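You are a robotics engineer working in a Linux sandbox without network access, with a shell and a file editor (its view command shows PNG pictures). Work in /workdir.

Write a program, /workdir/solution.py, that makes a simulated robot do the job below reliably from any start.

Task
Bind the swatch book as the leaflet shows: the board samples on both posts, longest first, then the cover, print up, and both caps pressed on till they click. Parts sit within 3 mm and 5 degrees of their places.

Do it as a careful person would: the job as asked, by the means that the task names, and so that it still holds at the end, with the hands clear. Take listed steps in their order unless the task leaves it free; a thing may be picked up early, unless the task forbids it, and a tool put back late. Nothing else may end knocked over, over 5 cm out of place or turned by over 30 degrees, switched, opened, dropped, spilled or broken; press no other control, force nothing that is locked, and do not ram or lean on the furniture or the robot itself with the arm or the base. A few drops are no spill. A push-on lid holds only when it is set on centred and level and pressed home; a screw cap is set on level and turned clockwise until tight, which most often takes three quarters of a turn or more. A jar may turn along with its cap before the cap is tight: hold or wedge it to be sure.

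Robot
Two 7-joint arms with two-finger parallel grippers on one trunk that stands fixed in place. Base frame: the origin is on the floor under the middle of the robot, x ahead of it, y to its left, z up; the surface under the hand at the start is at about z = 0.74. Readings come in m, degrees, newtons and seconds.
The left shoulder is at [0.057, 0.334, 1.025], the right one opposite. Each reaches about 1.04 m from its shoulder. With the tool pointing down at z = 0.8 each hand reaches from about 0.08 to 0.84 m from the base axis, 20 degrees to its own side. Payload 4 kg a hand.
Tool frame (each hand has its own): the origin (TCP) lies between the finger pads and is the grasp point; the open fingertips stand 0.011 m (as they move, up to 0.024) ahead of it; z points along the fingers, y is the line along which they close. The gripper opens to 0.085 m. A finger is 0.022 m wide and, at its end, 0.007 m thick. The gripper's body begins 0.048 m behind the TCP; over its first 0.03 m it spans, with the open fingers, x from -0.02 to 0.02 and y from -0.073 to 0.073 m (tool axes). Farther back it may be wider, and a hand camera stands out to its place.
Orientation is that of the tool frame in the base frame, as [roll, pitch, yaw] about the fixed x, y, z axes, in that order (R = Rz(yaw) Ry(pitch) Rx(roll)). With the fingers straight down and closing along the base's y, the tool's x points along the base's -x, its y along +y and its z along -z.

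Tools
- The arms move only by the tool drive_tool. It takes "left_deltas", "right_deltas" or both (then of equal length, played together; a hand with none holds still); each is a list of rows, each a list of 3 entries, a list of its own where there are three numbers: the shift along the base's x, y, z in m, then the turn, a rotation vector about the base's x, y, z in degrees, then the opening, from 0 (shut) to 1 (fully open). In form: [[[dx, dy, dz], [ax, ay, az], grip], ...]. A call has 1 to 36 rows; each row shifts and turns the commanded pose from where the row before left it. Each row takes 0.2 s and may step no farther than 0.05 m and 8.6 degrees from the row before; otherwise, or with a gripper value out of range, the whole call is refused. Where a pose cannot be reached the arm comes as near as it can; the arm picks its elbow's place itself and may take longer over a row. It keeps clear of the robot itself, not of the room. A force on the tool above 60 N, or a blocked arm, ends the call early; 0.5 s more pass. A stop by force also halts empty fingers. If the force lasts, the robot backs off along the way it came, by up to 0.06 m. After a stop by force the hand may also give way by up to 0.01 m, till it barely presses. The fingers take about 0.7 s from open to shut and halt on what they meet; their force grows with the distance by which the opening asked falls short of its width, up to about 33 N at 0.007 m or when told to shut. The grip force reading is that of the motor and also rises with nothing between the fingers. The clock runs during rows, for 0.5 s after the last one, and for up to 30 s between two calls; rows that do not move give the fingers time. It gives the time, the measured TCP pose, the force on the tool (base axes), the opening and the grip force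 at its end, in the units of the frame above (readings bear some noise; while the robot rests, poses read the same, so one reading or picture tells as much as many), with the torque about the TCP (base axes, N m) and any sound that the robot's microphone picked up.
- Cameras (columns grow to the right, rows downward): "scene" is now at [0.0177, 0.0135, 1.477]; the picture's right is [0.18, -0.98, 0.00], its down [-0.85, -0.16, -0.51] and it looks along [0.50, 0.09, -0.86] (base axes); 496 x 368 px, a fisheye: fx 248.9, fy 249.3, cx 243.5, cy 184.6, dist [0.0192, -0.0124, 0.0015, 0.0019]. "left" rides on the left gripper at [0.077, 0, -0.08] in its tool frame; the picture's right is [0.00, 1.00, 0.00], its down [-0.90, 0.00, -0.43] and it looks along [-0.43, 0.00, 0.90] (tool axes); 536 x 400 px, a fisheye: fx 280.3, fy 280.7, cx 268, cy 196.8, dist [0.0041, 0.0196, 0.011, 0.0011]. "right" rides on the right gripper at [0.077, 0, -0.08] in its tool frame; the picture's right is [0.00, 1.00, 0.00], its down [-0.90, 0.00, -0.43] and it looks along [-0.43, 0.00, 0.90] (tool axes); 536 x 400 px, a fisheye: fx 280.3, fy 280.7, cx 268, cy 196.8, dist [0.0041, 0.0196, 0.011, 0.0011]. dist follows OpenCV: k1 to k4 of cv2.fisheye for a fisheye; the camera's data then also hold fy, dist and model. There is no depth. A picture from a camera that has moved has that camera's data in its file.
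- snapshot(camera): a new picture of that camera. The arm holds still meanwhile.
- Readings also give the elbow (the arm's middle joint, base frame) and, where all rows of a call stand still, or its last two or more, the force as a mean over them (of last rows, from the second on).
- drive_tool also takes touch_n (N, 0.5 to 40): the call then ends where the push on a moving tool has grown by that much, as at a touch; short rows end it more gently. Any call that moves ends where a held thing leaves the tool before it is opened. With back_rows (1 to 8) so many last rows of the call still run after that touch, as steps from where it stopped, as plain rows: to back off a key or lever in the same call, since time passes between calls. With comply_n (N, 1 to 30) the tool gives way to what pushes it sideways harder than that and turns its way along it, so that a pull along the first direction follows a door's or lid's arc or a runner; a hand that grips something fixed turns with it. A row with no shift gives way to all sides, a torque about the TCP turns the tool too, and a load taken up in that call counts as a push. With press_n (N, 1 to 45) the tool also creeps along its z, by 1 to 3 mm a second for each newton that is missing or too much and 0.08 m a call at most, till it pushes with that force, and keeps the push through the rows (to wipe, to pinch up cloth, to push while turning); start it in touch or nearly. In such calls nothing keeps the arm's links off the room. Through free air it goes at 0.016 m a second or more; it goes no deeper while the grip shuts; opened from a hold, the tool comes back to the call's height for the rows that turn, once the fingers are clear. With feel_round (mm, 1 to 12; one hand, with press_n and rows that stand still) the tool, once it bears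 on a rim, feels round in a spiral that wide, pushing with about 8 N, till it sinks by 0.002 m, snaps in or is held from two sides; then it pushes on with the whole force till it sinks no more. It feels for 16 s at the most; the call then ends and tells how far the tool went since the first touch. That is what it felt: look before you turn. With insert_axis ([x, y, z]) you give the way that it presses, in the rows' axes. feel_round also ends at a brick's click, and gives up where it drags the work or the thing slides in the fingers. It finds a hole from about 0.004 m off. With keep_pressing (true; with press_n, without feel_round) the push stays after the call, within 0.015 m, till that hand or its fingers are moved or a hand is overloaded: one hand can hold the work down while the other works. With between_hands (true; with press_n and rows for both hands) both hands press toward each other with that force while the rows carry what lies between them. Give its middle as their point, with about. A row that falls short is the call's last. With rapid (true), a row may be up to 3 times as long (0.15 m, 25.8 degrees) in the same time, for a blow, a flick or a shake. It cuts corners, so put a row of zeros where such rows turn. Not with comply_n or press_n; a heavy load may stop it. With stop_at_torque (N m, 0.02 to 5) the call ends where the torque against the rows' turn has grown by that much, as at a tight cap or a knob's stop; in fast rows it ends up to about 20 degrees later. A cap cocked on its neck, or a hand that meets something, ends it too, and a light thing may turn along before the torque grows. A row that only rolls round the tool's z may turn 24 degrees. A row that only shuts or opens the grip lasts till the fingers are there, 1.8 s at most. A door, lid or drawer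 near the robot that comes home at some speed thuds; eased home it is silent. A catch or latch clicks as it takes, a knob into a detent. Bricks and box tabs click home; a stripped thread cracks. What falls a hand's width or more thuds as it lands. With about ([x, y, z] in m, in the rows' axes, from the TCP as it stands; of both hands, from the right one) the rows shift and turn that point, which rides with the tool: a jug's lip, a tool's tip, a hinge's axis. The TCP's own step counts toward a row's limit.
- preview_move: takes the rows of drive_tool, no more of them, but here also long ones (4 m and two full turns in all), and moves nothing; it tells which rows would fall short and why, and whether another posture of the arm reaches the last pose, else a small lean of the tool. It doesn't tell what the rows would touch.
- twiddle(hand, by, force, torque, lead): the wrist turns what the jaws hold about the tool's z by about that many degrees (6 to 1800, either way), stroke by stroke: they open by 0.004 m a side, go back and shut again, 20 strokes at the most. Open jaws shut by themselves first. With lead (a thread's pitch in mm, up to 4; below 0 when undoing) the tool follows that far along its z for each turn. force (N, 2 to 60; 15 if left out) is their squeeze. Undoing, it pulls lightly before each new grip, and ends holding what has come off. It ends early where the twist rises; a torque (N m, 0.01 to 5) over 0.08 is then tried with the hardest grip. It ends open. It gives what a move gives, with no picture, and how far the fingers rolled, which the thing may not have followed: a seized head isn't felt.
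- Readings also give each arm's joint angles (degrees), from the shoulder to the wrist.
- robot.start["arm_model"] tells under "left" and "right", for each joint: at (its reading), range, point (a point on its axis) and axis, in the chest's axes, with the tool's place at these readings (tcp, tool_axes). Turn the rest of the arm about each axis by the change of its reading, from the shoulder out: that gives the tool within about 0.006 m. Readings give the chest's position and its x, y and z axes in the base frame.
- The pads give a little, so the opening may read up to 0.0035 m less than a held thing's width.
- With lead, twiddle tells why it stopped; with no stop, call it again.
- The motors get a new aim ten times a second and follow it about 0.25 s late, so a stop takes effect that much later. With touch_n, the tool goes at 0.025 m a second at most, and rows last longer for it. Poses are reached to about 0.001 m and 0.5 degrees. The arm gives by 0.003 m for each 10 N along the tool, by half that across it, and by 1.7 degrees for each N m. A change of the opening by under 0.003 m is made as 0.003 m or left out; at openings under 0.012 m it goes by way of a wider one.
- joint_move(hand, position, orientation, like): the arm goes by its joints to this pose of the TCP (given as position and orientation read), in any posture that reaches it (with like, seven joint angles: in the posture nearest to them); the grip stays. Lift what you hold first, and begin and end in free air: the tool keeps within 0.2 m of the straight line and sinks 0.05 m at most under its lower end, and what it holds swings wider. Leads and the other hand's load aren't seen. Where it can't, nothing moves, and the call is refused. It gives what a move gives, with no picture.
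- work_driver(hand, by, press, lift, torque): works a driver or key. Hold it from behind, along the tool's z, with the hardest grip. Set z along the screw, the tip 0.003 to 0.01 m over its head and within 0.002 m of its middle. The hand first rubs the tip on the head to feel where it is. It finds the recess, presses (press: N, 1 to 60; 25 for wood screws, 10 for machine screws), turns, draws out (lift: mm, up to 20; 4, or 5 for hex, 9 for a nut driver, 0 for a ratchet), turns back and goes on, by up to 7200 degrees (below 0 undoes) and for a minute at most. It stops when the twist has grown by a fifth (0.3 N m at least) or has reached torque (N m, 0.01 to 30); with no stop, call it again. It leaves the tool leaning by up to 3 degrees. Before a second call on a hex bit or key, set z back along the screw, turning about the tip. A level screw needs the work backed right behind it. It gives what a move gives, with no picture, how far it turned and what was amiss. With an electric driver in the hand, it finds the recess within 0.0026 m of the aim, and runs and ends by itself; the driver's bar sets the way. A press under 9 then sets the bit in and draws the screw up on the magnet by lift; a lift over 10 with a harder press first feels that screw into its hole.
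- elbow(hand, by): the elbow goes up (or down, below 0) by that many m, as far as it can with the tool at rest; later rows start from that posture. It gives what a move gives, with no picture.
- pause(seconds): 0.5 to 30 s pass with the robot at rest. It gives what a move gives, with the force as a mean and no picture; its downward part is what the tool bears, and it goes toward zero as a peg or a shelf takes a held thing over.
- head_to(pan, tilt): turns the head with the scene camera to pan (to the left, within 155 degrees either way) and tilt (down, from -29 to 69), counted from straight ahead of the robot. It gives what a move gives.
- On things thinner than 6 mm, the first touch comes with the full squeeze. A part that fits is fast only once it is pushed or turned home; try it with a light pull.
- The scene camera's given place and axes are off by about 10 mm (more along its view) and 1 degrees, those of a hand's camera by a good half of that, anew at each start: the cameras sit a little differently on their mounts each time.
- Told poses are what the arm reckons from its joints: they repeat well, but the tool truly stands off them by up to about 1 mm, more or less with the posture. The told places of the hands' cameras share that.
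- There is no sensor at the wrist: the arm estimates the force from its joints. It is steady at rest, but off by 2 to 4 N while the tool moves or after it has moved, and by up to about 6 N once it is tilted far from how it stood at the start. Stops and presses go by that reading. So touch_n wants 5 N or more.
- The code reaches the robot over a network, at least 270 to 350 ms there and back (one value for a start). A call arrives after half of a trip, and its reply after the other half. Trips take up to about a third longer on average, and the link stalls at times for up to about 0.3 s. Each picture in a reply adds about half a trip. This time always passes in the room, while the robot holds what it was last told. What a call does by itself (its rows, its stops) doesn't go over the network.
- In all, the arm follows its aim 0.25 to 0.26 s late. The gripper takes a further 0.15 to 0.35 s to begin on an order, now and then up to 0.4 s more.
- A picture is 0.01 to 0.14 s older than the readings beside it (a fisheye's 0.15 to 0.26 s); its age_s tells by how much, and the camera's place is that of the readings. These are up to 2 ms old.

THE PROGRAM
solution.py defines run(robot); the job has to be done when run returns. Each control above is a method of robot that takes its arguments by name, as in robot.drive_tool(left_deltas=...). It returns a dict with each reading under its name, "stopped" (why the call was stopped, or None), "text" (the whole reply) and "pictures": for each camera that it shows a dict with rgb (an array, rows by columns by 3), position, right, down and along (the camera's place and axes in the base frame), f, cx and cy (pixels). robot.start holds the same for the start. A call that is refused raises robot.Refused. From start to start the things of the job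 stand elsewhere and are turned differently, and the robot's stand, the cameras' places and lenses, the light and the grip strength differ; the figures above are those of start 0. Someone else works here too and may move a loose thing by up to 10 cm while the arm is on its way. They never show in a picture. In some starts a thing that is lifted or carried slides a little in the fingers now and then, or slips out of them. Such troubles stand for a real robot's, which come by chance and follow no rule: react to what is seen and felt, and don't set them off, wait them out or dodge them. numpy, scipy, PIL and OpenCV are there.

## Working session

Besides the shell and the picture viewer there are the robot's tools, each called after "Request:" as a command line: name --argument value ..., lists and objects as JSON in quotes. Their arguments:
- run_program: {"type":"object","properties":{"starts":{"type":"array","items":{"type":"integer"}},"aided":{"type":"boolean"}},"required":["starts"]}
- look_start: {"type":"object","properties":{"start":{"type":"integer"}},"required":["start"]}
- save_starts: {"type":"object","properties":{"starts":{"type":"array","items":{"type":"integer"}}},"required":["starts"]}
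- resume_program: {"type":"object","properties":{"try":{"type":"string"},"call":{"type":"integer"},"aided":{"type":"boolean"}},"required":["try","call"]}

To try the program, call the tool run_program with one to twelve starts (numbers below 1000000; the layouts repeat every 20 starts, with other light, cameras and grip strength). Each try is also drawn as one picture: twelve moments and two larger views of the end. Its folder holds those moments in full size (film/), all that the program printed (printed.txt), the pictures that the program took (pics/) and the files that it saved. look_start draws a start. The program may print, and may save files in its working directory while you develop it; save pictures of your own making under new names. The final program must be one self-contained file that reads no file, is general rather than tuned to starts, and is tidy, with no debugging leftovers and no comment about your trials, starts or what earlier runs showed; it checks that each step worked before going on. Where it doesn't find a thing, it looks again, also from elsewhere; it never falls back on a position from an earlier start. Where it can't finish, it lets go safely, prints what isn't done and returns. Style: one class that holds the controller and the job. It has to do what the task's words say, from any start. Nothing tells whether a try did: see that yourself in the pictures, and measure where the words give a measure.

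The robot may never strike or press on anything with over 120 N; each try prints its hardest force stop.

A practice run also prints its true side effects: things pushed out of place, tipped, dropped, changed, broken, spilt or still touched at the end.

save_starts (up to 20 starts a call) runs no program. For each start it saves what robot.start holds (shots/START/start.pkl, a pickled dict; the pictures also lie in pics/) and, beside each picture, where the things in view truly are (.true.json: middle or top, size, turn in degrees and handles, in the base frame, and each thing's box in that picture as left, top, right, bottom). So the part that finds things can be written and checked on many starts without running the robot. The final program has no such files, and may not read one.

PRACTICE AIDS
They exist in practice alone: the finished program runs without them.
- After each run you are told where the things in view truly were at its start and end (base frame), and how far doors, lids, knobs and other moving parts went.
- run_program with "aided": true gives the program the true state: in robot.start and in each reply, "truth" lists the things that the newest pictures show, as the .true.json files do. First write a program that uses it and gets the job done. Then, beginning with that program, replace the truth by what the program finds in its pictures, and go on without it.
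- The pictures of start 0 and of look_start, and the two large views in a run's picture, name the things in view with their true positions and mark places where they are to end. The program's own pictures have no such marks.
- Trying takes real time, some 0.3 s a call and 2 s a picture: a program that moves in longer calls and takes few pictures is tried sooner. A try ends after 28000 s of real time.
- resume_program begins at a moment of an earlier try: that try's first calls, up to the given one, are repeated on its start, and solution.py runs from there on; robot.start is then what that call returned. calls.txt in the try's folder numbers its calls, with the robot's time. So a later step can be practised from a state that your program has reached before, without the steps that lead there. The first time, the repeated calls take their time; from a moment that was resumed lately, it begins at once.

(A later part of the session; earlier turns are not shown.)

```bash
cd /workdir && sed -n 1,430p dev/p2_job.py
```

```text
# ---------------------------------------------------------------- the job

SIDES = {"left": 1, "right": -1}
SHOULDER = np.array([0.057, 0.334])
REACH = 0.70
RESTING_JOINTS = {"left": [14, 12, 30, 104, -6, 66, -71], "right": [-12, 11, -1, 103, 0, 66, 101]}
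WORKING_YAW = 270
TRAVEL_RISE = 0.100
BOARD_GAP, CAP_GAP = 0.062, 0.030
SQUEEZE = 0.003
TOUCH = 6
TRIES = 5
AIMS = [(0, 0), (0, 0), (0.0015, 0), (-0.0015, 0), (0, 0.0015), (0, -0.0015)]
ZERO = [0.0, 0.0, 0.0]


def resting(hand):
    return pointing((0.40, 0.42 * SIDES[hand], 1.02), WORKING_YAW)


def stretch(hand, pose):
    return norm(pose[:2, 3] - SHOULDER * [1, SIDES[hand]])


def strain(hand, pose):
    """A cost that rises steeply beyond the hand's reach."""
    return 10 * max(0, stretch(hand, pose) - REACH)


def looking_at(point, yaw, pitch, distance):
    """The tool pose whose camera has the point at this distance, in the open part of its picture."""
    tool = pointing(point, yaw, pitch)
    return frame(point - apply(tool @ MOUNT, (0, -0.1 * distance, distance))) @ tool


def lowest_tip(tool, gap):
    tips = [(x, y, finger_reach(gap)) for x in (-0.011, 0.011) for y in (-gap / 2, gap / 2)]
    return apply(tool, tips)[:, 2].min()


def cap_depth(tilt):
    """How far a cap that leans by so many degrees reaches below its middle."""
    return CAP.thickness / 2 * abs(np.cos(np.radians(tilt))) + CAP.width / 2 * np.sin(np.radians(tilt))


class Binder:
    def __init__(self, robot):
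        self.robot = robot
        self.reading = robot.start
        self.gaps = dict.fromkeys(SIDES, FULL_GAP)
        self.errors = {camera: np.zeros(6) for camera in (*SIDES, "scene")}
        self.mounts = {hand: [] for hand in SIDES}
        self.offsets = dict.fromkeys(SIDES, 0.0)
        self.hand = None
        self.held = None
        self.mat = None
        self.places = {}
        self.homes = {}
        self.bound = []
        self.capped = []
        self.blocked = []
        self.clicked = False

    # ------------------------------------------------------------ moving and looking

    def tool(self, hand=None):
        hand = hand or self.hand
        axes = Rotation.from_euler("xyz", self.reading[hand + "_orientation"], degrees=True)
        return shift(z=self.offsets[hand]) @ frame(self.reading[hand + "_position"], axes.as_matrix())

    def gap(self, hand=None):
        return self.reading[(hand or self.hand) + "_finger_gap"]

    def rows(self, poses, step, degrees=8, hand=None):
        path = [self.tool(hand)]
        for pose in poses:
            path += between(path[-1], pose, step, degrees)
        opening = self.gaps[hand or self.hand] / FULL_GAP
        return [[(b - a)[:3, 3].tolist(), turn_between(a, b).tolist(), opening] for a, b in zip(path, path[1:])]

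    def still(self, count, hand=None):
        return [[ZERO, ZERO, self.gaps[hand or self.hand] / FULL_GAP]] * count

    def drive(self, rows, hand=None, **options):
        """Play the rows; False if something stopped them."""
        for first in range(0, len(rows), 36):
            self.reading = self.robot.drive_tool(**{f"{hand or self.hand}_deltas": rows[first:first + 36]}, **options)
            self.clicked |= any(sound in self.reading["text"] for sound in ("snap", "click"))
            if self.reading["stopped"] or "out of reach" in self.reading["text"]:
                return False
        return True

    def move(self, *poses, within=0.002, hand=None):
        """Go through free air, and make up for what is left over; True on arrival."""
        for _ in range(3):
            if not self.drive(self.rows(poses, 0.03 if self.held else 0.04, hand=hand) + self.still(1, hand), hand):
                return False
            poses = poses[-1:]
            if close(self.tool(hand), poses[0], within, 1):
                break
        return close(self.tool(hand), poses[0], 0.003, 2)

    def feel_to(self, pose, step=0.005):
        """Go slowly to the pose or to a touch; gives how far short of it the tool is."""
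        self.drive(self.rows([pose], step), touch_n=TOUCH)
        return norm((pose - self.tool())[:3, 3])

    def clear_of_table(self, pose):
        return at_height(pose, max(pose[2, 3], TABLE + TRAVEL_RISE))

    def travel(self, pose, hand=None):
        """Go up, across and down to a pose."""
        here = self.tool(hand)
        way = [self.clear_of_table(end) for end in (here, pose) if self.clear_of_table(end)[2, 3] > end[2, 3] + 0.002]
        return self.move(*way, pose, hand=hand)

    def lift(self):
        return self.move(self.clear_of_table(self.tool()))

    def withdraw(self):
        """Draw the fingers back along their length, then lift."""
        back = self.tool() @ shift(z=-0.02)
        self.move(back, self.clear_of_table(back))

    def reaches(self, *poses):
        reply = self.robot.preview_move(**{self.hand + "_deltas": self.rows(poses, 0.2, 30)})
        return "would fall short" not in reply["text"]

    def set_gap(self, gap):
        self.gaps[self.hand] = gap
        self.drive(self.still(1))

    def use(self, hand):
        """Work with this hand from now on, with the other one out of the way."""
        if self.hand not in (None, hand):
            self.travel(resting(self.hand))
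        self.hand = hand

    def use_nearer(self, pose, *further):
        """Take the hand that suits a place and also reaches the further ones."""
        self.use(min(SIDES, key=lambda hand: stretch(hand, pose) - 0.12 * (hand == self.hand)
                     + max(strain(hand, end) for end in (pose, *further) if end is not None)))

    def look(self, camera=None):
        camera = camera or self.hand
        picture = self.robot.snapshot(camera=camera)["pictures"][camera]
        view = make_view(picture, self.errors[camera])
        if camera in SIDES:
            view.camera[2, 3] += self.offsets[camera]
            self.mounts[camera].append(inv(self.tool(camera)) @ view.camera)
            view.tool = view.camera @ inv(np.mean(self.mounts[camera], axis=0))
            view.blockers = gripper_boxes(view.tool, self.gap(camera))
        return view

    # ------------------------------------------------------------ where things are

    def floor(self, point, boxes=()):
        """The height of the table, the mat or one of the boxes under a point."""
        tops = [pose[2, 3] + high[2] for pose, low, high in [solid(MAT, self.mat), *boxes]
                if (abs(apply(inv(pose), point) - (low + high) / 2) < (high - low) / 2)[:2].all()]
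        return max(tops, default=TABLE)

    def rise(self, part):
        """How high a part's underside lies in the book."""
        return 0.0 if part is BACK else BACK.thickness + sum(board.thickness for board in BOARDS[:BOARDS.index(part)])

    def seat(self, part):
        return self.places[BACK] @ shift(z=self.rise(part))

    def cap_seat(self, post):
        return self.places[BACK] @ shift(post, 0, self.rise(COVER) + COVER.thickness + 0.001 + CAP.thickness / 2)

    def stack_boxes(self):
        return [solid(board, self.seat(board)) for board in self.bound]

    def cap_boxes(self, posts=None):
        return [solid(CAP, self.cap_seat(post) @ shift(z=-CAP.thickness / 2)) for post in posts or self.capped]

    def book_boxes(self):
        return [solid(BACK, self.places[BACK]), *self.stack_boxes(), *self.cap_boxes()]

    def waiting_boxes(self):
        return [solid(board, self.places[board]) for board in BOARDS[len(self.bound) + 1:] if board in self.places]

    def room(self, tool, gap, boxes=()):
        """How far the gripper at this pose stays from all known things but the part that is due, less a margin."""
        skin = apply(tool, gripper_skin(gap))
        posts = [(self.places[BACK] @ shift(post), np.array([-0.004, -0.004, 0]), np.array([0.004, 0.004, POST_TOP]))
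                 for post in POSTS]
        boxes = [solid(MAT, self.mat), *self.book_boxes(), *posts, *self.waiting_boxes(), *boxes]
        gaps = [distance_to(box, skin) - 0.002 for box in boxes]
        return min(*gaps, skin[:, 2].min() - TABLE - 0.0015, distance_to(leaflet_box(self.mat), skin) - 0.005)

    def held_boxes(self, view):
        if not self.held or view.tool is None:
            return []
        part = self.held.part
        return [solid(part, view.tool @ self.held.pose @ shift(z=-CAP.thickness / 2 * (part is CAP)))]

    def sightings(self, part, view, fallen):
        """Fits of a loose board, or of what lies on top in the book: where it was last, then anywhere."""
        shown = self.bound[-1] if part is BACK and self.bound else part
        rise = self.rise(shown) if part is BACK else BATTEN_HEIGHT
        blockers = self.held_boxes(view) + [leaflet_box(self.mat @ shift(y=0.02))]
        book = self.book_boxes() if fallen and BACK in self.places else []
        if part in self.places:
            last = self.places[part] @ shift(z=rise * (part is BACK))
            yield refit(shown, level(last), view, blockers + self.cap_boxes())
            if fallen:
                yield refit(shown, last, view, blockers + book, askew=True)
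        middle = at_height(self.mat, MAT_TOP + rise + shown.thickness)[:3, 3]
        yield search(shown, view, middle, 0.48, blockers + book)
        if fallen:
            yield from search_askew(shown, view, middle, 0.48, blockers, book)

    def find(self, part, view, fallen=False):
        """Find a loose board or the book in a view, and note its place.

        A board that may have fallen is also looked for at any slope, and partly behind the book.
        """
        best = None
        for found in filter(None, self.sightings(part, view, fallen)):
            best = min(best or found, found, key=lambda found: found.miss)
            if not fallen or best.miss < 0.3:
                break
        if not best:
            return None
        pose, sight = best.pose, eye(view) - best.pose[:3, 3]
        if part is BACK:
            if COVER in self.bound and pose[:3, 0] @ self.places[BACK][:3, 0] < 0:
                pose = pose @ turn(z=180)
            sunk = MAT_TOP + self.rise([BACK, *self.bound][-1]) - pose[2, 3]
            self.places[BACK] = level(frame(sight * sunk / sight[2]) @ pose, MAT_TOP)
        else:
            sunk = max(0, *(self.floor(point) - point[2] for point in underside(part, pose)))
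            self.places[part] = frame(sight * sunk / sight[2]) @ pose
        return best

    def confirm_book(self, view, guess=None, top=None):
        """Sharpen the book's place on the edges of its back, with that board on top; False if they aren't there."""
        guess = self.places[BACK] if guess is None else level(guess, MAT_TOP)
        stack = [solid(board, guess @ shift(z=self.rise(board))) for board in (*self.bound, top) if board]
        found = fit(BACK, guess, [view], 0.003, rise=0.0005, blockers=self.held_boxes(view) + stack + self.cap_boxes())
        if found.edges < 0.75 or found.seen < 0.08 or not close(found.pose, guess, 0.0045, 3):
            return False
        self.places[BACK] = level(found.pose, MAT_TOP)
        return True

    def views_of_mat(self):
        """Views from above all along the mat, the nearest places first, then from other sides."""
        stations = [self.mat @ shift(x, -0.02, MAT.thickness) for x in (0, -0.27, 0.27)]
        stations.sort(key=lambda station: norm((station - self.tool())[:2, 3]))
        for yaw, distance in ((WORKING_YAW, 0.33), (150, 0.38)):
            for station in stations:
                if not self.held:
                    self.use_nearer(station)
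                if stretch(self.hand, station) < REACH:
                    self.travel(looking_at(station[:3, 3], yaw, 0, distance))
                    yield self.look()
        self.travel(resting(self.hand))
        yield self.look("scene")

    def seek(self, part):
        if not any(self.find(part, view, part is not BACK) for view in self.views_of_mat()):
            raise RuntimeError(f"the {part.name} is nowhere to be seen")

    # ------------------------------------------------------------ getting ready

    def get_ready(self):
        for hand, side in SIDES.items():
            self.move(frame((0.38, 0.38 * side, 1.08), self.tool(hand)[:3, :3]), hand=hand)
        for hand in SIDES:
            angles = Rotation.from_matrix(resting(hand)[:3, :3]).as_euler("xyz", degrees=True)
            try:
                self.reading = self.robot.joint_move(hand=hand, position=resting(hand)[:3, 3].tolist(),
                                                     orientation=angles.tolist(), like=RESTING_JOINTS[hand])
            except self.robot.Refused:
                self.move(resting(hand), hand=hand)

    def survey(self):
        view = self.look("scene")
        self.mat = search_mat(view)
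        for pan, tilt in ((0, 60), (25, 55), (-25, 55), (0, 45)):
            if self.mat is None:
                self.reading = self.robot.head_to(pan=pan, tilt=tilt)
                view = self.look("scene")
                self.mat = search_mat(view)
        if self.mat is None:
            raise RuntimeError("the mat is nowhere to be seen")
        for part in (BACK, *BOARDS):
            self.find(part, view)

    def touch_mat(self, view):
        """Touch a bare spot of the mat lightly, to learn the height at which this hand meets it."""
        self.gaps[self.hand] = 0
        for spot in bare_spots(view)[:200:40]:
            touching = pointing(spot + [0, 0, finger_reach(0)], yaw_of(self.tool()))
            if self.travel(self.clear_of_table(touching)) and self.feel_to(shift(z=0.012) @ touching) < 0.003:
                if self.feel_to(shift(z=-0.012) @ touching, 0.001) > 0.002:
                    self.offsets[self.hand] += (touching - self.tool())[2, 3]
                    self.lift()
                    return
        raise RuntimeError("the mat's height couldn't be felt")

    def calibrate_camera(self, hand):
        """Learn how the hand's camera truly sits, from the parts on its side as seen from all round."""
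        self.use(hand)
        target = apply(self.mat, (-0.2 * SIDES[hand], 0, MAT.thickness))
        for _ in range(2):
            self.gaps[hand] = FULL_GAP
            self.travel(looking_at(target, WORKING_YAW, -10, 0.29))
            self.touch_mat(self.look())
            self.gaps[hand] = FULL_GAP
            views, sightings, first = [], [], {}
            for yaw, pitch in ((300, 20), (225, -20), (160, 10), (90, -5), (WORKING_YAW, -10)):
                self.travel(looking_at(target, yaw, pitch, 0.29))
                views.append(self.look())
            for view in views:
                for part in (BACK, *BOARDS):
                    if part in self.places and unit(eye(view) - self.places[part][:3, 3])[2] < 0.6:
                        continue
                    found = self.find(part, view)
                    if found and found.seen > 0.5 and lean(found.pose) < 2:
                        rest = level(found.pose, MAT_TOP + BATTEN_HEIGHT * (part is not BACK))
                        if close(first.setdefault(part, rest), rest, 0.03, 4):
                            sightings.append((part, first[part], found.traces[0]))
            if len(sightings) >= 8:
                error, agreed = calibrate(sightings)
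                if agreed > 0.85:
                    self.errors[hand][:] = error
                    found = fit(MAT, self.mat, views, 0.03, rise=0.0003)
                    if found.edges > 0.5:
                        self.mat = level(found.pose, TABLE)
                    return
        raise RuntimeError(f"the {hand} camera's pictures don't agree with each other")

    # ------------------------------------------------------------ carrying

    def take(self, part, pose, rest):
        """Lift the part that the fingers have shut on at this pose; True if it came along.

        rest is the tool pose at which the part can be set down again.
        """
        self.held = SimpleNamespace(part=part, pose=inv(self.tool()) @ pose, rest=rest)
        if self.holding():
            self.lift()
        return self.holding()

    def holding(self):
        """Whether the part is still between the fingers; if not, they open and withdraw."""
        if self.held and not self.gaps[self.hand] + 0.0015 < self.gap() < self.held.part.width + 0.005:
            self.release()
        return self.held is not None

    def release(self):
        part = self.held.part
        self.places[part], self.held = self.tool() @ self.held.pose, None
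        self.set_gap(CAP_GAP if part is CAP else self.gaps[self.hand] + SQUEEZE + 0.01)
        self.withdraw()

    def measure_hold(self, view):
        """Measure how the part sits in the fingers, where it may have slid or swung."""
        part, last = self.held.part, self.held.pose
        pivot = (0, 0, finger_reach(self.gap()) - 0.005)
        guesses = [last] + [about(pivot, turn(y=swing)) @ shift(x, 0, z) @ last
                            for swing in (0, 10, -10, 22, 35) for x, z in ((0, 0.003), (0.01, 0), (-0.01, 0))]
        for guess in guesses:
            found = fit(part, view.tool @ guess, [view], 0.003 if part is CAP else 0.005,
                        rise=0.001 if part is CAP else 0.005, tilt=3 if part is CAP else 8)
            if found.edges > (0.8 if found.rims > 0.5 else 0.9):
                self.held.pose = inv(view.tool) @ found.pose
                return True
        return False

    def put_back(self):
        if self.travel(self.clear_of_table(self.held.rest)) and self.holding():
            self.feel_to(shift(z=0.001) @ self.held.rest)
        if self.held:
            self.release()

    def beside_book(self):
        """A tool pose from which the camera sees the book past what the hand holds."""
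        book = self.places[BACK]
        poses = [at_height(book @ shift(0.03, way * 0.075) @ FINGERS_DOWN, TABLE + TRAVEL_RISE) for way in (1, -1)]
        return min(poses, key=lambda pose: norm((pose - self.tool())[:2, 3]) + strain(self.hand, pose)
                   + 10 * max(0, apply(inv(self.mat), pose[:3, 3])[1] - 0.14))

    def tool_for(self, target):
        """The tool pose that brings the held part to the target; a cap may be turned any way round its axis."""
        hold = self.held.pose
        if self.held.part is CAP:
            hold = hold @ turn(z=-heading(FINGERS_DOWN @ hold))
        return target @ inv(hold)

    def line_up(self, above):
        """Bring the held part to a pose just over the posts, given in the book's frame."""
        doubted = False
        for _ in range(TRIES):
            last = self.places[BACK]
            self.travel(self.beside_book())
            if not self.holding():
                return False
            view = self.look()
            if not self.measure_hold(view):
                return False
            if not self.find(BACK, view):
                self.seek(BACK)
                continue
            if not close(self.places[BACK], last, 0.02, 10):
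                continue
            self.confirm_book(view)
            hover = self.tool_for(self.places[BACK] @ above @ shift(z=0.009))
            self.move(frame(self.tool()[:3, 3], hover[:3, :3]), at_height(hover, max(hover[2, 3], self.tool()[2, 3])), hover)
            if not self.holding():
                return False
            view = self.look()
            self.measure_hold(view)
            if self.confirm_book(view) or doubted:
                return self.move(self.tool_for(self.places[BACK] @ above), within=0.0006) and self.holding()
            doubted = True
        return False

    # ------------------------------------------------------------ boards

    def inspect(self, board):
        """Bring a hand over a board and measure it from close by; gives that view."""
        for _ in range(TRIES):
            if board not in self.places:
```

```bash
cd /workdir && sed -n 430,860p dev/p2_job.py
```

```text
            if board not in self.places:
                self.seek(board)
            last = self.places[board]
            self.use_nearer(last, self.places.get(BACK), self.homes.get(board))
            self.gaps[self.hand] = BOARD_GAP
            top = underside(board, last)[:, 2].max() + board.thickness
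            self.travel(self.clear_of_table(level(last, top + 0.05) @ FINGERS_DOWN))
            view = self.look()
            if not self.find(board, view, fallen=True):
                del self.places[board]
            elif close(self.places[board], last, 0.015, 15):
                self.homes.setdefault(board, self.places[board])
                return view
        raise RuntimeError(f"the {board.name} couldn't be measured")

    def on_battens(self, pose):
        return abs(pose[2, 3] - MAT_TOP - BATTEN_HEIGHT) < 0.002 and lean(pose) < 2

    def board_grips(self, board, pose, boxes):
        """Grips on a board's long edges that leave the fingers room, the best first.

        Each gives the tool pose, its place along the board, and the board's width as it stands
        between the fingers. The best one is deep, square and between the holes.
        """
        roll = np.arcsin(pose[2, 1])
        slants = np.linspace(abs(roll), 0, 1 if abs(roll) < np.radians(15) else 5)
        places = np.arange(-2, (board.length - board.lead) // 0.0125) * 0.0125
        options = []
        for slant, past_edge, x in product(slants, (0.002, -0.0007), places):
            width = board.width * np.cos(slant) + board.thickness * np.sin(slant)
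            depth = (board.width * np.sin(slant) + board.thickness * np.cos(slant)) / 2 + past_edge
            tool = (pose @ shift(x, 0, board.thickness / 2) @ turn(x=-np.degrees(slant) * np.sign(roll))
                    @ shift(z=finger_reach(width) - depth) @ FINGERS_DOWN)
            failures = sum(close(tool, grip, 0.015, 8) for grip in self.blocked)
            if failures < 2 and lean(tool @ FINGERS_DOWN) < 45:
                cost = abs(x) + 0.1 * (slant + failures) + 0.02 * (past_edge < 0) + strain(self.hand, tool)
                options.append((cost, tool, x, width))
        for _, tool, x, width in sorted(options, key=lambda option: option[0]):
            if self.room(shift(z=0.002) @ tool, width + 0.01, boxes) > 0:
                yield tool, x, width

    def reach_for(self, grip, distance):
        """Bring the fingers along their length to a grip; if something is in the way, note it and withdraw."""
        before = grip @ shift(z=-distance)
        if (self.travel(at_height(before, max(before[2, 3], self.tool()[2, 3])))
                and any(self.feel_to(before, 0.01) < 0.004 for _ in range(2))
                and self.move(before, within=0.001) and self.feel_to(grip, 0.004) < 0.002):
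            return True
        self.blocked.append(grip)
        self.withdraw()
        return False

    def pick_board(self, board, view):
        """Take a board by its long edges; True if it is held squarely near the holes.

        A board that can only be taken otherwise is laid back on its battens.
        """
        pose = self.places[board]
        caps = [] if self.on_battens(pose) else self.loose_cap_boxes(view)
        for grip, x, width in islice(self.board_grips(board, pose, caps), 20):
            before = grip @ shift(z=-0.035)
            if self.reaches(at_height(before, max(before[2, 3], self.tool()[2, 3])), before, grip):
                break
        else:
            self.push_clear(board, caps)
            return False
        self.gaps[self.hand] = width + 0.01
        if not self.reach_for(grip, 0.035):
            return False
        found = fit(board, pose, [self.look()], 0.006, rise=0.002, tilt=2, blockers=self.book_boxes())
        if width > 0.04 and (found.edges < 0.75 or not close(found.pose, pose, 0.004, 4)):
            self.withdraw()
            return False
        rest = level(self.homes[board], MAT_TOP + BATTEN_HEIGHT) @ shift(x, 0, finger_reach(width) - 0.002) @ FINGERS_DOWN
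        self.set_gap(width - SQUEEZE)
        if width < 0.045 and self.gap() < width - SQUEEZE / 2:
            # A steep board has stood up between the fingers: pinch its faces, and lean it face up when it is set down.
            self.set_gap(0)
            rest = rest @ turn(x=20 * np.sign(pose[2, 1]))
        if self.take(board, found.pose, rest) and lean(grip @ FINGERS_DOWN) > 2:
            above = shift(z=0.05) @ self.tool()
            self.move(above, pointing(above[:3, 3], yaw_of(above)))
        if self.holding() and (x > 0.03 or lean(FINGERS_DOWN @ self.held.pose) > 4):
            self.put_back()
        return self.holding()

    def pushes(self, board, boxes):
        """The least push along a board, from either end, after which the fingers have room: a cost and a path each."""
        pose = self.places[board]
        flat = level(pose @ face_of(board), MAT_TOP + 0.001)
        for end in (1, -1):
            way = -end * flat[:3, 0]
            for distance in np.arange(0.01, 0.13, 0.01):
                pushed = frame(distance * way) @ pose
                grip = next(self.board_grips(board, pushed, boxes), None)
                if grip:
                    shoves = any(distance_to(box, underside(board, pushed)) < 0.008 for box in self.waiting_boxes())
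                    for y in np.arange(-3, 4) * 0.008:
                        start = flat @ shift(end * (board.length / 2 + 0.016), y, finger_reach(0)) @ FINGERS_DOWN
                        yield (distance + 0.06 * shoves + abs(y) + strain(self.hand, shift(x=0.02) @ grip[0]),
                               [frame(along * way) @ start for along in np.linspace(0, distance + 0.009, 5)])
                    break

    def push_clear(self, board, boxes):
        """Push a board that leaves the fingers no room along its length, till they have room at one of its ends."""
        for _, path in sorted(self.pushes(board, boxes), key=lambda push: push[0]):
            if (not any(close(path[0], grip, 0.005) for grip in self.blocked)
                    and min(self.room(shift(z=0.002) @ tool, 0, boxes) for tool in path) > 0):
                self.use_nearer(path[0], path[-1])
                self.gaps[self.hand] = 0
                if self.travel(self.clear_of_table(path[0])) and self.reach_for(path[0], 0.035):
                    self.feel_to(path[-1])
                    self.places[board] = frame((self.tool() - path[0])[:3, 3]) @ self.places[board]
                    self.withdraw()
                return
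        raise RuntimeError(f"the {board.name} lies where the fingers can't take it")

    def on_posts(self, pose):
        """Whether both holes of a board at this pose are round the posts."""
        holes = apply(inv(self.places[BACK]) @ pose, [(post, 0, 0) for post in POSTS])
        return norm(holes[:, :2] - [(post, 0) for post in POSTS], axis=1).max() < 0.0035 and holes[:, 2].max() < POST_TOP - 0.004

    def thread(self, board):
        """Lower the held board over the posts, and let go with the fingertips just above the stack."""
        for x, y in AIMS:
            if not self.line_up(shift(x, y, POST_TOP + 0.002)):
                break
            seated = self.tool_for(self.seat(board))
            stack_top = self.seat(board)[2, 3]
            self.feel_to(at_height(self.tool(), seated[2, 3] + max(0.0008, stack_top + 0.0015 - lowest_tip(seated, board.width))))
            if not self.holding():
                return
            if self.measure_hold(self.look()) and self.on_posts(self.tool() @ self.held.pose):
                self.release()
                self.places[board] = self.seat(board)
                return
            self.lift()
        if self.holding():
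            self.put_back()

    def tamp(self, board):
        """Push a board that hangs on the posts down between them."""
        self.set_gap(0)
        down = self.seat(board) @ shift(z=board.thickness + finger_reach(0) + 0.0005) @ FINGERS_DOWN
        if self.move(self.clear_of_table(down)):
            self.feel_to(down)
        self.lift()

    def turn_cover_over(self, view):
        """Take the cover off its battens with the tool leaning far back, tip it past upright and let it topple."""
        pose = self.places[COVER]
        if not self.on_battens(pose):
            if self.pick_board(COVER, view):
                self.put_back()
            return
        middle = level(pose) @ shift(z=COVER.thickness / 2) @ turn(z=180 * (pose[:3, 0] @ self.mat[:3, 0] < 0)) @ FINGERS_DOWN
        grip, standing = (shift(z=rise) @ middle @ turn(y=pitch) @ shift(z=0.003 - finger_reach(COVER.width))
                          for rise, pitch in ((0.003, 55), (COVER.length / 2, -50)))
        if self.reach_for(grip, 0.035):
            self.set_gap(COVER.width - SQUEEZE)
            if self.take(COVER, pose, self.tool()) and self.travel(self.clear_of_table(standing)) and self.holding():
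                self.feel_to(standing)
                self.release()

    def bind(self, board):
        self.blocked, tamps = [], 0
        for _ in range(3 * TRIES):
            if BACK not in self.places:
                self.seek(BACK)
            view = self.inspect(board)
            pose = self.places[board]
            self.confirm_book(view, pose, board)
            threaded, raised = self.on_posts(pose), (pose - self.seat(board))[2, 3]
            if board is COVER and print_sense(pose, view) == 0:
                self.turn_cover_over(view)
            elif threaded and raised < -0.005:
                self.seek(BACK)
            elif threaded and raised < 0.0025 and lean(pose) < 3:
                self.bound.append(board)
                return
            elif threaded and tamps < 2:
                self.tamp(board)
                tamps += 1
            elif self.pick_board(board, view):
                self.thread(board)
                tamps = 0
        raise RuntimeError(f"the {board.name} wouldn't go onto the posts")

    # ------------------------------------------------------------ caps

    def spots_on_book(self, view):
        """Where caps may lie on the book's cover or on the steps of its samples."""
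        camera = eye(view)
        for spot in cap_spots(view, self.cap_seat(0)[:3, 3], 0.2, self.cap_boxes()):
            for board in reversed(self.bound):
                top = self.seat(board)[2, 3] + board.thickness
                place = camera + (spot - camera) * (top + CAP.thickness / 2 - camera[2]) / (spot - camera)[2]
                if self.floor(place, self.stack_boxes()) > top - 0.001:
                    yield place
                    break

    def caps_in(self, view, agreement=0.85):
        """The places of the loose caps in a view, the nearest first."""
        blockers = self.book_boxes()
        middle = at_height(self.mat, MAT_TOP + CAP.thickness / 2)[:3, 3]
        places = []
        for spot in (*cap_spots(view, middle, 0.55, blockers), *self.spots_on_book(view)):
            if distance_to(leaflet_box(self.mat @ shift(y=0.05)), [spot]) > 0 and unit(eye(view) - spot)[2] > 0.55:
                found = fit_cap(spot, [view], blockers)
                if found.edges > agreement and found.seen > 0.6:
                    places.append(found.pose[:3, 3])
        return sorted(places, key=lambda place: norm(place - self.tool()[:3, 3]))

    def loose_cap_boxes(self, view):
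        return [(frame(place), np.full(3, -0.01), np.full(3, 0.01)) for place in self.caps_in(view)]

    def settle_cap(self, found, views):
        """Sharpen the fit of a cap that stands or lies squarely, by the height at which it must then be."""
        pose, tilt = found.pose, lean(found.pose)
        square = 90 * round(tilt / 90)
        height = self.floor(pose[:3, 3], self.stack_boxes()) + cap_depth(square)
        if abs(tilt - square) > 10 or abs(pose[2, 3] - height) > 0.005:
            return pose
        axis = unit(np.cross([0, 0, 1], pose[:3, 2]))
        rest = at_height(about(pose[:3, 3], turn(*axis * (square - tilt))) @ pose, height)
        again = fit(CAP, rest, views, 0.003, rise=0.0002, tilt=5 if square == 90 else 1, blockers=self.book_boxes())
        return again.pose if again.miss < found.miss + 0.15 else pose

    def inspect_cap(self, place):
        """Measure the cap at about this place from two sides; gives its pose and the first view, or None."""
        self.use_nearer(frame(place), self.places[BACK])
        self.gaps[self.hand] = CAP_GAP
        for _ in range(3):
            x, y, _ = apply(inv(self.mat), place)
            views = []
            for along, across in ((0.085, -0.075 * np.sign(y)), (0.0, 0.0)):
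                position = apply(self.mat, (x + along, min(y + across, 0.14), TRAVEL_RISE))
                self.travel(pointing(position, WORKING_YAW))
                views.append(self.look())
            places = self.caps_in(views[1], 0.6) or self.caps_in(views[0], 0.75)
            if not places:
                return None
            last, place = place, min(places, key=lambda other: norm(other - place))
            found = fit_cap(place, views, self.book_boxes())
            raised = found.pose[2, 3] - self.floor(found.pose[:3, 3], self.stack_boxes())
            if norm((place - last)[:2]) < 0.03 and found.edges > 0.75 and 0 < raised < 0.022:
                return self.settle_cap(found, views), views[0]
        return None

    def seek_cap(self):
        last = self.places.pop(CAP, None)
        result = None if last is None else self.inspect_cap(last[:3, 3])
        if result:
            return result
        for agreement in (0.85, 0.7):
            for view in self.views_of_mat():
                for place in self.caps_in(view, agreement):
                    result = self.inspect_cap(place)
                    if result:
                        return result
        raise RuntimeError("a cap is nowhere to be seen")

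    def cap_grips(self, cap, others):
        """Tool poses that take a cap, those with room first, and of them those that best bring it upright."""
        options = []
        for yaw in range(5, 360, 5):
            across = abs(pointing(ZERO, yaw)[:3, 1] @ cap[:3, 2])
            if 0.1 < across < 0.98 or lean(cap) % 174 < 6 and yaw % 15:
                continue
            for pitch in range(-30, 61, 5 if 6 < lean(cap) < 60 else 15):
                tool = pointing(cap[:3, 3], yaw, pitch)
                askew = lean(FINGERS_DOWN @ inv(tool) @ cap)
                left = self.best_pitch(inv(tool) @ cap)[1]
                cost = 20 * (askew > 8) + max(left - 12, 0) + 0.15 * abs(pitch) + 0.02 * abs(yaw - WORKING_YAW) + askew / 10
                cost += 8 * sum(close(tool, grip, 0.03, 35) for grip in self.blocked)
                for offset in (0, 0.004, -0.004):
                    options.append((cost + 2 * bool(offset), tool @ shift(offset, 0, 0.004 - finger_reach(CAP.width))))
        ranked = []
        for cost, tool in sorted(options, key=lambda option: option[0]):
            room = self.room(tool, CAP_GAP, others)
            if room > 0:
                yield tool
            elif room > -0.003:
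                ranked.append((-room, tool))
        yield from (tool for _, tool in sorted(ranked, key=lambda option: option[0]))

    @staticmethod
    def best_pitch(hold):
        """The tool's pitch at which a cap so held is set down upright or else on its side, and how far it then leans."""
        leans = {pitch: lean(pointing(ZERO, 0, pitch) @ hold) for pitch in range(-30, 61, 5)}
        pitch = min(leans, key=leans.get)
        if leans[pitch] > 30:
            pitch = min(leans, key=lambda pitch: abs(leans[pitch] - 90) + abs(pitch) / 100)
        return pitch, leans[pitch]

    def pick_cap(self, cap, view):
        others = [box for box in self.loose_cap_boxes(view) if not close(box[0], cap, 0.012)]
        for grip in islice(self.cap_grips(cap, others), 40):
            before = grip @ shift(z=-0.025)
            if self.reaches(self.clear_of_table(before), before, grip):
                break
        else:
            raise RuntimeError("a cap lies where the fingers can't take it")
        if not self.reach_for(grip, 0.025):
            return False
        self.set_gap(0)
        return self.take(CAP, cap, self.tool())

    def turn_cap(self, view):
        """Set the held cap down on a bare spot, as much nearer to upright as the wrist allows."""
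        self.measure_hold(self.look())
        pitch, tilt = self.best_pitch(self.held.pose)
        yaws = (WORKING_YAW,) if abs(pitch) < 20 else (180 - 90 * SIDES[self.hand] * np.sign(pitch), 180, WORKING_YAW)
        spots = [spot for spot in bare_spots(view) if stretch(self.hand, frame(spot)) < REACH - 0.1]
        spots.sort(key=lambda spot: abs(apply(inv(self.mat), spot)[1] + 0.06) + 0.3 * norm(spot - eye(view)))
        for yaw in yaws:
            previews = 0
            for spot in spots[::3]:
                tool = pointing(ZERO, yaw, pitch)
                tool = frame(spot + [0, 0, cap_depth(tilt) + 0.0005] - apply(tool, self.held.pose[:3, 3])) @ tool
                tool = shift(z=max(0, MAT_TOP + 0.002 - lowest_tip(tool, CAP_GAP))) @ tool
                if previews > 5 or self.room(shift(z=0.002) @ tool, CAP_GAP) < 0:
                    continue
                previews += 1
                over = self.clear_of_table(tool)
                way = frame(over[:3, 3], self.tool()[:3, :3]), over, shift(z=0.025) @ tool
                if self.reaches(*way, tool):
                    if self.move(*way) and self.holding():
                        self.feel_to(tool, 0.003)
                        self.release()
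                    elif self.holding():
                        self.put_back()
                    return
        self.put_back()

    def set_cap(self, post):
        """Set the held cap onto a post and let go; True if the post went into it."""
        for _ in range(3):
            if not self.line_up(shift(post, 0, POST_TOP + CAP.thickness / 2 + 0.003)):
                break
            self.clicked = False
            home = at_height(self.tool(), self.tool_for(self.cap_seat(post))[2, 3])
            self.feel_to(home, 0.002)
            if self.holding() and self.tool()[2, 3] > home[2, 3] + 0.005:
                self.drive(self.still(5), press_n=10, feel_round=4)
            if not self.holding():
                return False
            if self.tool()[2, 3] < home[2, 3] + 0.005:
                self.release()
                return True
            self.lift()
        if self.holding():
            self.put_back()
        return False

    def cap_on(self, post):
        """Look whether a cap sits on this post."""
        for _ in range(TRIES):
            last = self.places[BACK]
            self.travel(at_height(last @ shift(post + 0.01) @ FINGERS_DOWN, TABLE + TRAVEL_RISE + 0.01))
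            view = self.look()
            if not self.find(BACK, view):
                self.seek(BACK)
            elif close(self.places[BACK], last, 0.015, 10):
                self.confirm_book(view)
                found = fit(CAP, self.cap_seat(post), [view], 0.003, rise=0.002, tilt=3)
                return found.edges > 0.6 and close(found.pose, self.cap_seat(post), 0.005, 10)
        raise RuntimeError("the book couldn't be measured")

    def press_cap(self, post):
        """Press the cap home with the shut fingertips, harder each time, till it clicks."""
        self.set_gap(0)
        on_top = self.cap_seat(post) @ shift(z=CAP.thickness / 2 + finger_reach(0)) @ FINGERS_DOWN
        self.move(shift(z=0.006) @ on_top, within=0.001)
        self.feel_to(shift(z=-0.004) @ on_top, 0.002)
        for force in (25, 45):
            if not self.clicked:
                self.drive(self.still(6), press_n=force)
        self.move(shift(z=0.02) @ on_top)
        self.set_gap(CAP_GAP)

    def fit_cap_on(self, post):
        for _ in range(2 * TRIES):
            cap, view = self.seek_cap()
            self.places[CAP] = cap
            if not self.pick_cap(cap, view):
                continue
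            if lean(FINGERS_DOWN @ self.held.pose) > 8:
                self.turn_cap(view)
                continue
            self.set_cap(post)
            if self.cap_on(post):
                self.places.pop(CAP, None)
                self.capped.append(post)
                break
        else:
            raise RuntimeError("a cap wouldn't go onto its post")
        for _ in range(3):
            if not self.clicked:
                self.press_cap(post)
            if self.cap_on(post) and self.clicked:
                return
        raise RuntimeError("a cap didn't click home")

    # ------------------------------------------------------------ the whole

    def work(self):
        steps = [(f"the {board.name} on the posts", self.bind, board) for board in BOARDS]
        steps += [(f"the {name} cap pressed home", self.fit_cap_on, post) for name, post in zip(("first", "second"), POSTS[::-1])]
        try:
            self.get_ready()
            self.survey()
            for hand in reversed(SIDES):
                self.calibrate_camera(hand)
            self.homes = dict(self.places)
            while steps:
                _, step, subject = steps[0]
                step(subject)
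                steps.pop(0)
            print("The swatch book is bound.")
        except (RuntimeError, self.robot.Refused) as trouble:
            print(f"Stopped: {trouble}. Not done: {', '.join(step[0] for step in steps)}.")
            if self.held:
                self.put_back()
        if self.hand:
            self.travel(resting(self.hand))


def run(robot):
    Binder(robot).work()
```

```bash
cd /workdir && cat dev/fn.sh; cat dev/p3_dev.py; cat dev/inj.py; cat dev/tb.py | head -60; ls -d runs/* 2>/dev/null | tail -12; ls
```

```text
show () 
{ 
    awk -v a="  #$2 " -v b="  #$3 " 'index($0,a)==1{p=1} p{print} index($0,b)==1{exit}' runs/$1/debug.txt | sed -E 's/ J\[[^]]*\]//' | cut -c1-${4:-200}
}
story () { awk '/^  #/{n=$1} /^(!!|> (bind|push_clear|put_back|tamp|seek|turn_cap|fit_cap)|< (pick_|line_up|set_cap|inspect_cap)|Stopped|The swatch|Trace)/{l=$0; gsub(/ sample/,"",l); sub(/\[.*=/,"=",l); sub(/= (True|False) .*/,"= &",l); print n, substr(l,1,40)}' runs/$1/debug.txt | sed -E 's/= = (True|False).*/\1/; s/\([a-z ]*\)? ?//; s/ ?, .*= (Tru|Fal).*/ \1/; s/ ?, \(.*//; s/, view\)//; s/pick_board/pick/; s/[<>] //' | tr '\n' ';'; echo; }
f () 
{ 
    show $1 $2 $3 ${4:-135} | grep -v "on_posts\|confirm_book\|snapshot\|preview" | sed -E 's/ sample//; s/t[0-9]+\.[0-9] //; s/ +/ /g'
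}


# ======== development wrapper (not part of the final program)
import pickle, time, functools, traceback
np.set_printoptions(precision=1, suppress=True, linewidth=220)
_say = print; _out = []
def print(*a):
    _out.append(' '.join(map(str, a)))
    if _out[-1].startswith(('The swatch', 'Stopped', 'Traceback')): _say(_out[-1])
def _p(pose):
    return f"{np.round(pose[:3,3]*1e3,1).tolist()} h{heading(pose):.1f} l{lean(pose):.1f}"
class Proxy:
    def __init__(s, robot):
        s.r = robot; s.start = robot.start; s.Refused = robot.Refused; s.log = [('start', {}, robot.start)]; s.t = 0; s.b = None
    def hook(s, name, kw, plain): return plain(**kw)
    def __getattr__(s, name):
        def call(**kw):
            return s.hook(name, kw, plain)
        def plain(**kw):
            try: out = getattr(s.r, name)(**kw)
            except s.Refused as e:
                print(f'  #{len(s.log)} {name} REFUSED {e}'); s.log.append((name, kw, str(e))); raise
            s.log.append((name, kw, out)); s.t = out.get('time', s.t)
            extra = [x[:170] for x in out.get('text', '').split('\n') if x and not x.startswith(('left_', 'right_', 'time', 'chest', 'head', 'left joints', 'right joints', 'taken', 'stops so far'))]
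            if name in ('drive_tool', 'joint_move'):
                h = kw.get('hand') or ('left' if 'left_deltas' in kw else 'right')
                opts = {k: v for k, v in kw.items() if not k.endswith('deltas') and name == 'drive_tool'}
                print(f"  #{len(s.log)-1} t{s.t} {h[0]} {np.array(out[h+'_position'])*1e3} {np.array(out[h+'_orientation'])} F{np.array(out[h+'_wrist_force'])} gap {out[h+'_finger_gap']*1e3:.1f} J{[round(a) for a in out[h+'_joint angles']]}", opts or '', extra or '')
            else: print(f"  #{len(s.log)-1} {name}", kw if name != 'preview_move' else '', extra or '')
            return out
        return call
def _show(a):
    if isinstance(a, Part): return a.name
    if isinstance(a, np.ndarray) and a.shape == (4, 4): return _p(a)
    if isinstance(a, np.ndarray): return str(a * 1e3)
    if isinstance(a, SimpleNamespace): return f"{_p(a.pose)} e{a.edges:.2f} r{a.rims:.2f} s{a.seen:.2f} m{a.miss:.2f}" if hasattr(a, 'miss') else 'view'
    if isinstance(a, (tuple, list)): return '(' + ', '.join(map(_show, a)) + ')'
    return str(a)
def _trace(name, enter=False):
    f = getattr(Binder, name)
    def g(self, *a, **k):
        if enter: print(f'> {name} {_show(a)}')
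        r = f(self, *a, **k)
        x = ''
        if name == 'measure_hold' and self.held: x = _p(FINGERS_DOWN @ self.held.pose)
        if name in ('confirm_book', 'line_up'): x = _p(self.places[BACK])
        if name in ('calibrate_camera', 'survey'): x = _p(self.mat)
        if name == 'touch_mat': x = str({h: round(o * 1e3, 1) for h, o in self.offsets.items()})
        print(f'< {name} {_show(a)} = {_show(r)} {x}')
        return r
    setattr(Binder, name, g)
for _n in 'find confirm_book measure_hold touch_mat survey pick_board line_up on_posts caps_in inspect_cap pick_cap set_cap cap_on'.split(): _trace(_n)
for _n in 'turn_cover_over push_clear bind seek put_back tamp turn_cap press_cap fit_cap_on calibrate_camera'.split(): _trace(_n, True)
_cal = calibrate
def calibrate(S):
    e, ok = _cal(S); print(f'< calibrate n{len(S)} t{e[:3]*1e3} r{np.round(np.degrees(e[3:6]),2).tolist()} ok{ok:.3f}'); return e, ok
def run(robot):
    p = Proxy(robot)
    b = p.b = Binder(p)
    try: main(b)
    except Exception: print(traceback.format_exc())
    finally: pickle.dump((b.errors, b.mat, b.offsets), open('cal.pkl', 'wb')); pickle.dump(p.log, open('log.pkl', 'wb')); open('debug.txt', 'w').write('\n'.join(_out) + '\n')
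def main(b): b.work()
# injected drops: each part is let go once or twice somewhere on its way
_rng = np.random.default_rng(int(abs(np.sum(np.array([0.0]))) + 1))
_state = dict(held=None, at=None, count={})
DROP_PARTS = None
def _hook(s, name, kw, plain):
    b = s.b
    if name != 'drive_tool' or not b.held or BACK not in b.places or b.gap() > b.held.part.width + 0.004: return plain(**kw)
    part = b.held.part; key = (part.name, len(b.capped))
    if _state['held'] is not b.held:
        _state['held'] = b.held; _state['at'] = None
        if _state['count'].get(key, 0) < 1 and (DROP_PARTS is None or part in DROP_PARTS):
            # distance of the tool from the posts at which it lets go
            _state['at'] = _rng.uniform(0.002, 0.07) if _rng.random() < 0.7 else _rng.uniform(0.07, 0.2)
    k = [k for k in kw if k.endswith('deltas')][0]
    if _state['at'] is None or len(kw) > 1: return plain(**kw)
    p = b.tool()[:3, 3].copy(); target = b.places[BACK][:2, 3] if part is not CAP else b.cap_seat(POSTS[::-1][len(b.capped)])[:2, 3]
    rows = []
    for row in kw[k]:
        for f in np.linspace(0.05, 1, 20):
            q = p + f * np.array(row[0])
            if norm(q[:2] - target) < _state['at'] and q[2] > TABLE + 0.075:
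                rows.append([(f * np.array(row[0])).tolist(), (f * np.array(row[1])).tolist(), row[2]])
                rows += [[ZERO, ZERO, row[2]]] * 2 + [[ZERO, ZERO, (b.gap() + 0.012) / FULL_GAP]] * 3
                print(f'!! DROP {part.name} at {_state["at"]*1e3:.0f}')
                _state['at'] = None; _state['count'][key] = _state['count'].get(key, 0) + 1
                plain(**{k: rows[:36]})
                out = dict(plain(**{k: [[ZERO, ZERO, row[2]]]})); out['stopped'] = 'injected'
                return out
        rows.append(row); p += row[0]
    return plain(**kw)
Proxy.hook = _hook
def main(b):
    global _rng
    _rng = np.random.default_rng(int(b.robot.start['pictures']['scene']['rgb'].sum()) + SEED)
    b.work()
SEED = 0
import sys,re,glob,os; sys.path.insert(0,'dev'); sys.path.insert(0,'.')
import numpy as np, lg, tf
from multiprocessing import Pool
import importlib.util
src=open('dev/p1_vision.py').read()+open('dev/p2_job.py').read()
import types; S=types.ModuleType('S'); exec(src,S.__dict__)
globals().update({k:v for k,v in S.__dict__.items() if not k.startswith('__')})
np.set_printoptions(precision=1,suppress=True,linewidth=200)
def cases(run):
    L=open(f'runs/{run}/debug.txt').read().split('\n'); n=0; nb=-1; caps=0; out={}
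    for k,l in enumerate(L):
        if l.startswith('  #'): n=int(l.split()[0][1:])
        if l.startswith('> bind'): nb+=1
        if l.startswith('> fit_cap_on'): nb=7; caps+=1
        if l.startswith('< find (back') and L[k-1].startswith('< measure_hold (view) = True'):
            m=re.search(r'\[(.*)\] h(\S+) l',L[k-1]); out[n]=(nb,max(caps-1,0),np.array(eval(m[1]))/1e3,float(m[2]))
    return out
def one(run):
    C=cases(run); res=[]; rng=np.random.default_rng(0)
    for i,cam,v,T,mat in tf.views(run):
        if i not in C: continue
        nb,caps,h,hh=C[i]
        t=[t for p,t in T.items() if p.name=='back']
        if not t: continue
        true=shift(*t[0]['centre'][:2],MAT_TOP)@turn(z=t[0]['yaw'])@shift(-(BACK.length/2-BACK.lead))
        b=Binder(SimpleNamespace(start=None)); b.mat=mat; b.bound=BOARDS[:nb]; b.capped=list(POSTS[::-1][:caps])
        b.held=SimpleNamespace(part=BOARDS[nb] if nb<7 else CAP,pose=inv(FINGERS_DOWN)@frame(h)@turn(z=hh))
        b.places[BACK]=true@shift(*rng.normal(0,0.001,2))
        res.append((run,i,nb,cam,true,*EVAL(b,v)))
    return res
def EVAL(b,v):
    f=b.find(BACK,v); a=b.places[BACK].copy(); ok=b.confirm_book(v); return bool(f),a,ok,b.places[BACK]
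if __name__=='__main__':
    runs=[os.path.basename(d) for a in sys.argv[1:] for d in sorted(glob.glob(f'runs/{a}*'))]
    R=sum(Pool(4).map(one,runs),[])
    for nb in range(8):
        r=[x for x in R if x[2]==nb]
        bias={}
        for x in R: bias.setdefault((x[0],x[3]),[]).append((x[8]-x[4])[:2,3])
        e1=np.array([norm((x[6]-x[4])[:2,3]-np.median(bias[x[0],x[3]],0)) for x in r])*1e3; e2=np.array([norm((x[8]-x[4])[:2,3]-np.median(bias[x[0],x[3]],0)) for x in r])*1e3
        print(nb,len(r),'found',sum(x[5] for x in r),np.percentile(e1,[50,90,100]),'confirmed',sum(x[7] for x in r),np.percentile(e2,[50,90,100]),[(x[0],x[1]) for x,e in zip(r,e2) if e>2.6 or not x[5]][:3])
runs/017_start0
runs/017_start2
runs/018_start3
runs/018_start5
runs/018_start7
runs/018_start8
runs/019_start12
runs/019_start13
runs/019_start15
runs/019_start17
runs/019_start26
runs/019_start9
dev
pics
runs
shots
solution.py
start0
```

```bash
cd /workdir && . dev/fn.sh; f 019_start15 236 262 170; cat dev/tf.py | head -40
```

```text
 #236 l [603.3 129.8 839.3] [180. 0. 90.4] F[ 1.7 -2. -0.9] gap 0.0 
 #237 l [603.4 130.1 839.8] [179.9 0. 90.9] F[ 1.4 -2. -0.9] gap 0.0 
 #238 l [603.7 130.2 807.4] [180. 0. 90.9] F[ 2.2 -1.8 -1.2] gap 0.0 {'touch_n': 6} 
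 #239 l [602.7 129.2 808.1] [179.9 0. 90.9] F[ 2.6 -1.9 -1.7] gap 0.0 
 #240 l [603. 130.6 773.3] [-179.9 0. 90.4] F[ 1.7 -1.1 0.2] gap 0.0 {'touch_n': 6} 
 #241 l [606. 10.7 773.1] [-180. 0. 90.4] F[ 0.6 -0.8 -0.6] gap 0.0 {'touch_n': 6} 
 #242 l [606.5 10.7 839.8] [-180. 0. 90.5] F[ 1.5 -0.4 -0.6] gap 0.0 
< push_clear (red flute, ()) = None 
< pick_board (red flute, view) = False 
 #243 l [ 398.9 420.3 1019.6] [-180. 0. 90.5] F[ 1.3 -1.3 -1.3] gap 0.0 
 #244 r [596.3 -47.8 839. ] [179.8 0.2 90.6] F[-0.8 0.2 0.1] gap 62.4 
< find (red flute, view) = [607.7, -43.6, 747.5] h-89.8 l0.6 e0.83 r0.93 s0.89 m0.31 
 #246 r [607.1 -43.2 840.1] [-179.7 0.1 90.1] F[-1.8 1.5 0.2] gap 62.4 
< find (red flute, view) = [607.9, -43.6, 747.6] h-89.8 l0.5 e0.83 r0.93 s1.00 m0.34 
< caps_in (view) = ([471.5 -14. 757.8]) 
 #249 r [ 608.5 -143.4 840. ] [179.6 0.1 90.2] F[-0.6 0.3 0.2] gap 62.4 
 #250 r [ 608.4 -143.1 802. ] [-179.9 0. 90.2] F[-0.3 0.7 1.8] gap 62.4 {'touch_n': 6} 
 #251 r [ 608.4 -143.1 802. ] [-179.8 0.5 90.2] F[-0.3 1.2 1.3] gap 62.4 
 #252 r [ 608.2 -142.5 767.1] [-179.8 0.5 90.2] F[-1.1 0.7 2. ] gap 62.4 {'touch_n': 6} 
 #254 r [ 608.4 -142.4 840.1] [179.9 0.4 90.2] F[-1.1 2.1 0.2] gap 62.4 
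< pick_board (red flute, view) = False 
 #255 r [607.5 -43.3 839.1] [-180. -0.1 90.3] F[-1. 0.1 0.8] gap 62.4 
< find (red flute, view) = [607.6, -43.5, 747.6] h-89.8 l0.3 e0.86 r0.95 s0.88 m0.30 
< caps_in (view) = ([471. -14.1 757.5]) 
> push_clear (red flute, (([471.0, -14.1, 757.5] h0.0 l0.0, [-10. -10. -10.], [10. 10. 10.])))
Stopped: the red flute lies where the fingers can't take it. Not done: the red flute sample on the posts, the grey chip sample on the posts, the gold foil sample o
 #257 r [ 399.4 -420.7 1020.5] [-180. -0.2 90.3] F[-0.6 1.7 0.5] gap 62.4 
import sys,time,pickle; sys.path.insert(0,'dev'); sys.path.insert(0,'.')
import numpy as np, lg
from p1_vision import *
np.set_printoptions(precision=1,suppress=True,linewidth=200)
KEY={'honeycomb':0,'double':1,'foam':2,'red':3,'grey':4,'gold':5}
def part_of(t):
    n=t['name']
    if n=='swatch book cover': return COVER
    if n=='swatch book back': return BACK
    return SAMPLES[KEY[n.split()[0]]] if n.split()[0] in KEY else None
def views(run):
    errors,mat,*off=pickle.load(open(f'runs/{run}/cal.pkl','rb')); off=off[0] if off else {}
    for i,cam,p,last,r in lg.shots(run):
        v=make_view(p,errors[cam])
        if cam!='scene':
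            v.camera[2,3]+=off.get(cam,0)
            v.tool=frame(last[cam+'_position'],Rotation.from_euler('xyz',last[cam+'_orientation'],degrees=True).as_matrix()); v.tool[2,3]+=off.get(cam,0); v.gap=last[cam+'_finger_gap']
            v.blockers=gripper_boxes(v.tool,v.gap)
        yield i,cam,v,{part_of(t):t for t in r.get('truth',[]) if part_of(t)},mat
def desc(part,f):
    if not f: return 'None'
    c=apply(f.pose,(part.length/2-part.lead,0,part.thickness/2))
    return f'{c*1e3} h{heading(f.pose):.0f} l{lean(f.pose):.1f} roll{np.degrees(np.arcsin(f.pose[2,1])):.0f} e{f.edges:.2f} r{f.rims:.2f} s{f.seen:.2f} m{f.miss:.2f}'
if __name__=='__main__':
    run=sys.argv[1]; a,b=map(int,sys.argv[2].split('-')); part=BOARDS[int(sys.argv[3])]
    for i,cam,v,T,mat in views(run):
        if a<=i<=b:
            t0=time.time(); f=min(filter(None,search_askew(part,v,at_height(mat,0.76)[:3,3],0.48,[leaflet_box(mat@shift(y=0.02))],[])),key=lambda f:f.miss,default=None)
            t=T.get(part); print(i,cam,desc(part,f),f'{time.time()-t0:.1f}s',t and (t['centre'],t['yaw'],t['tilt']))
```

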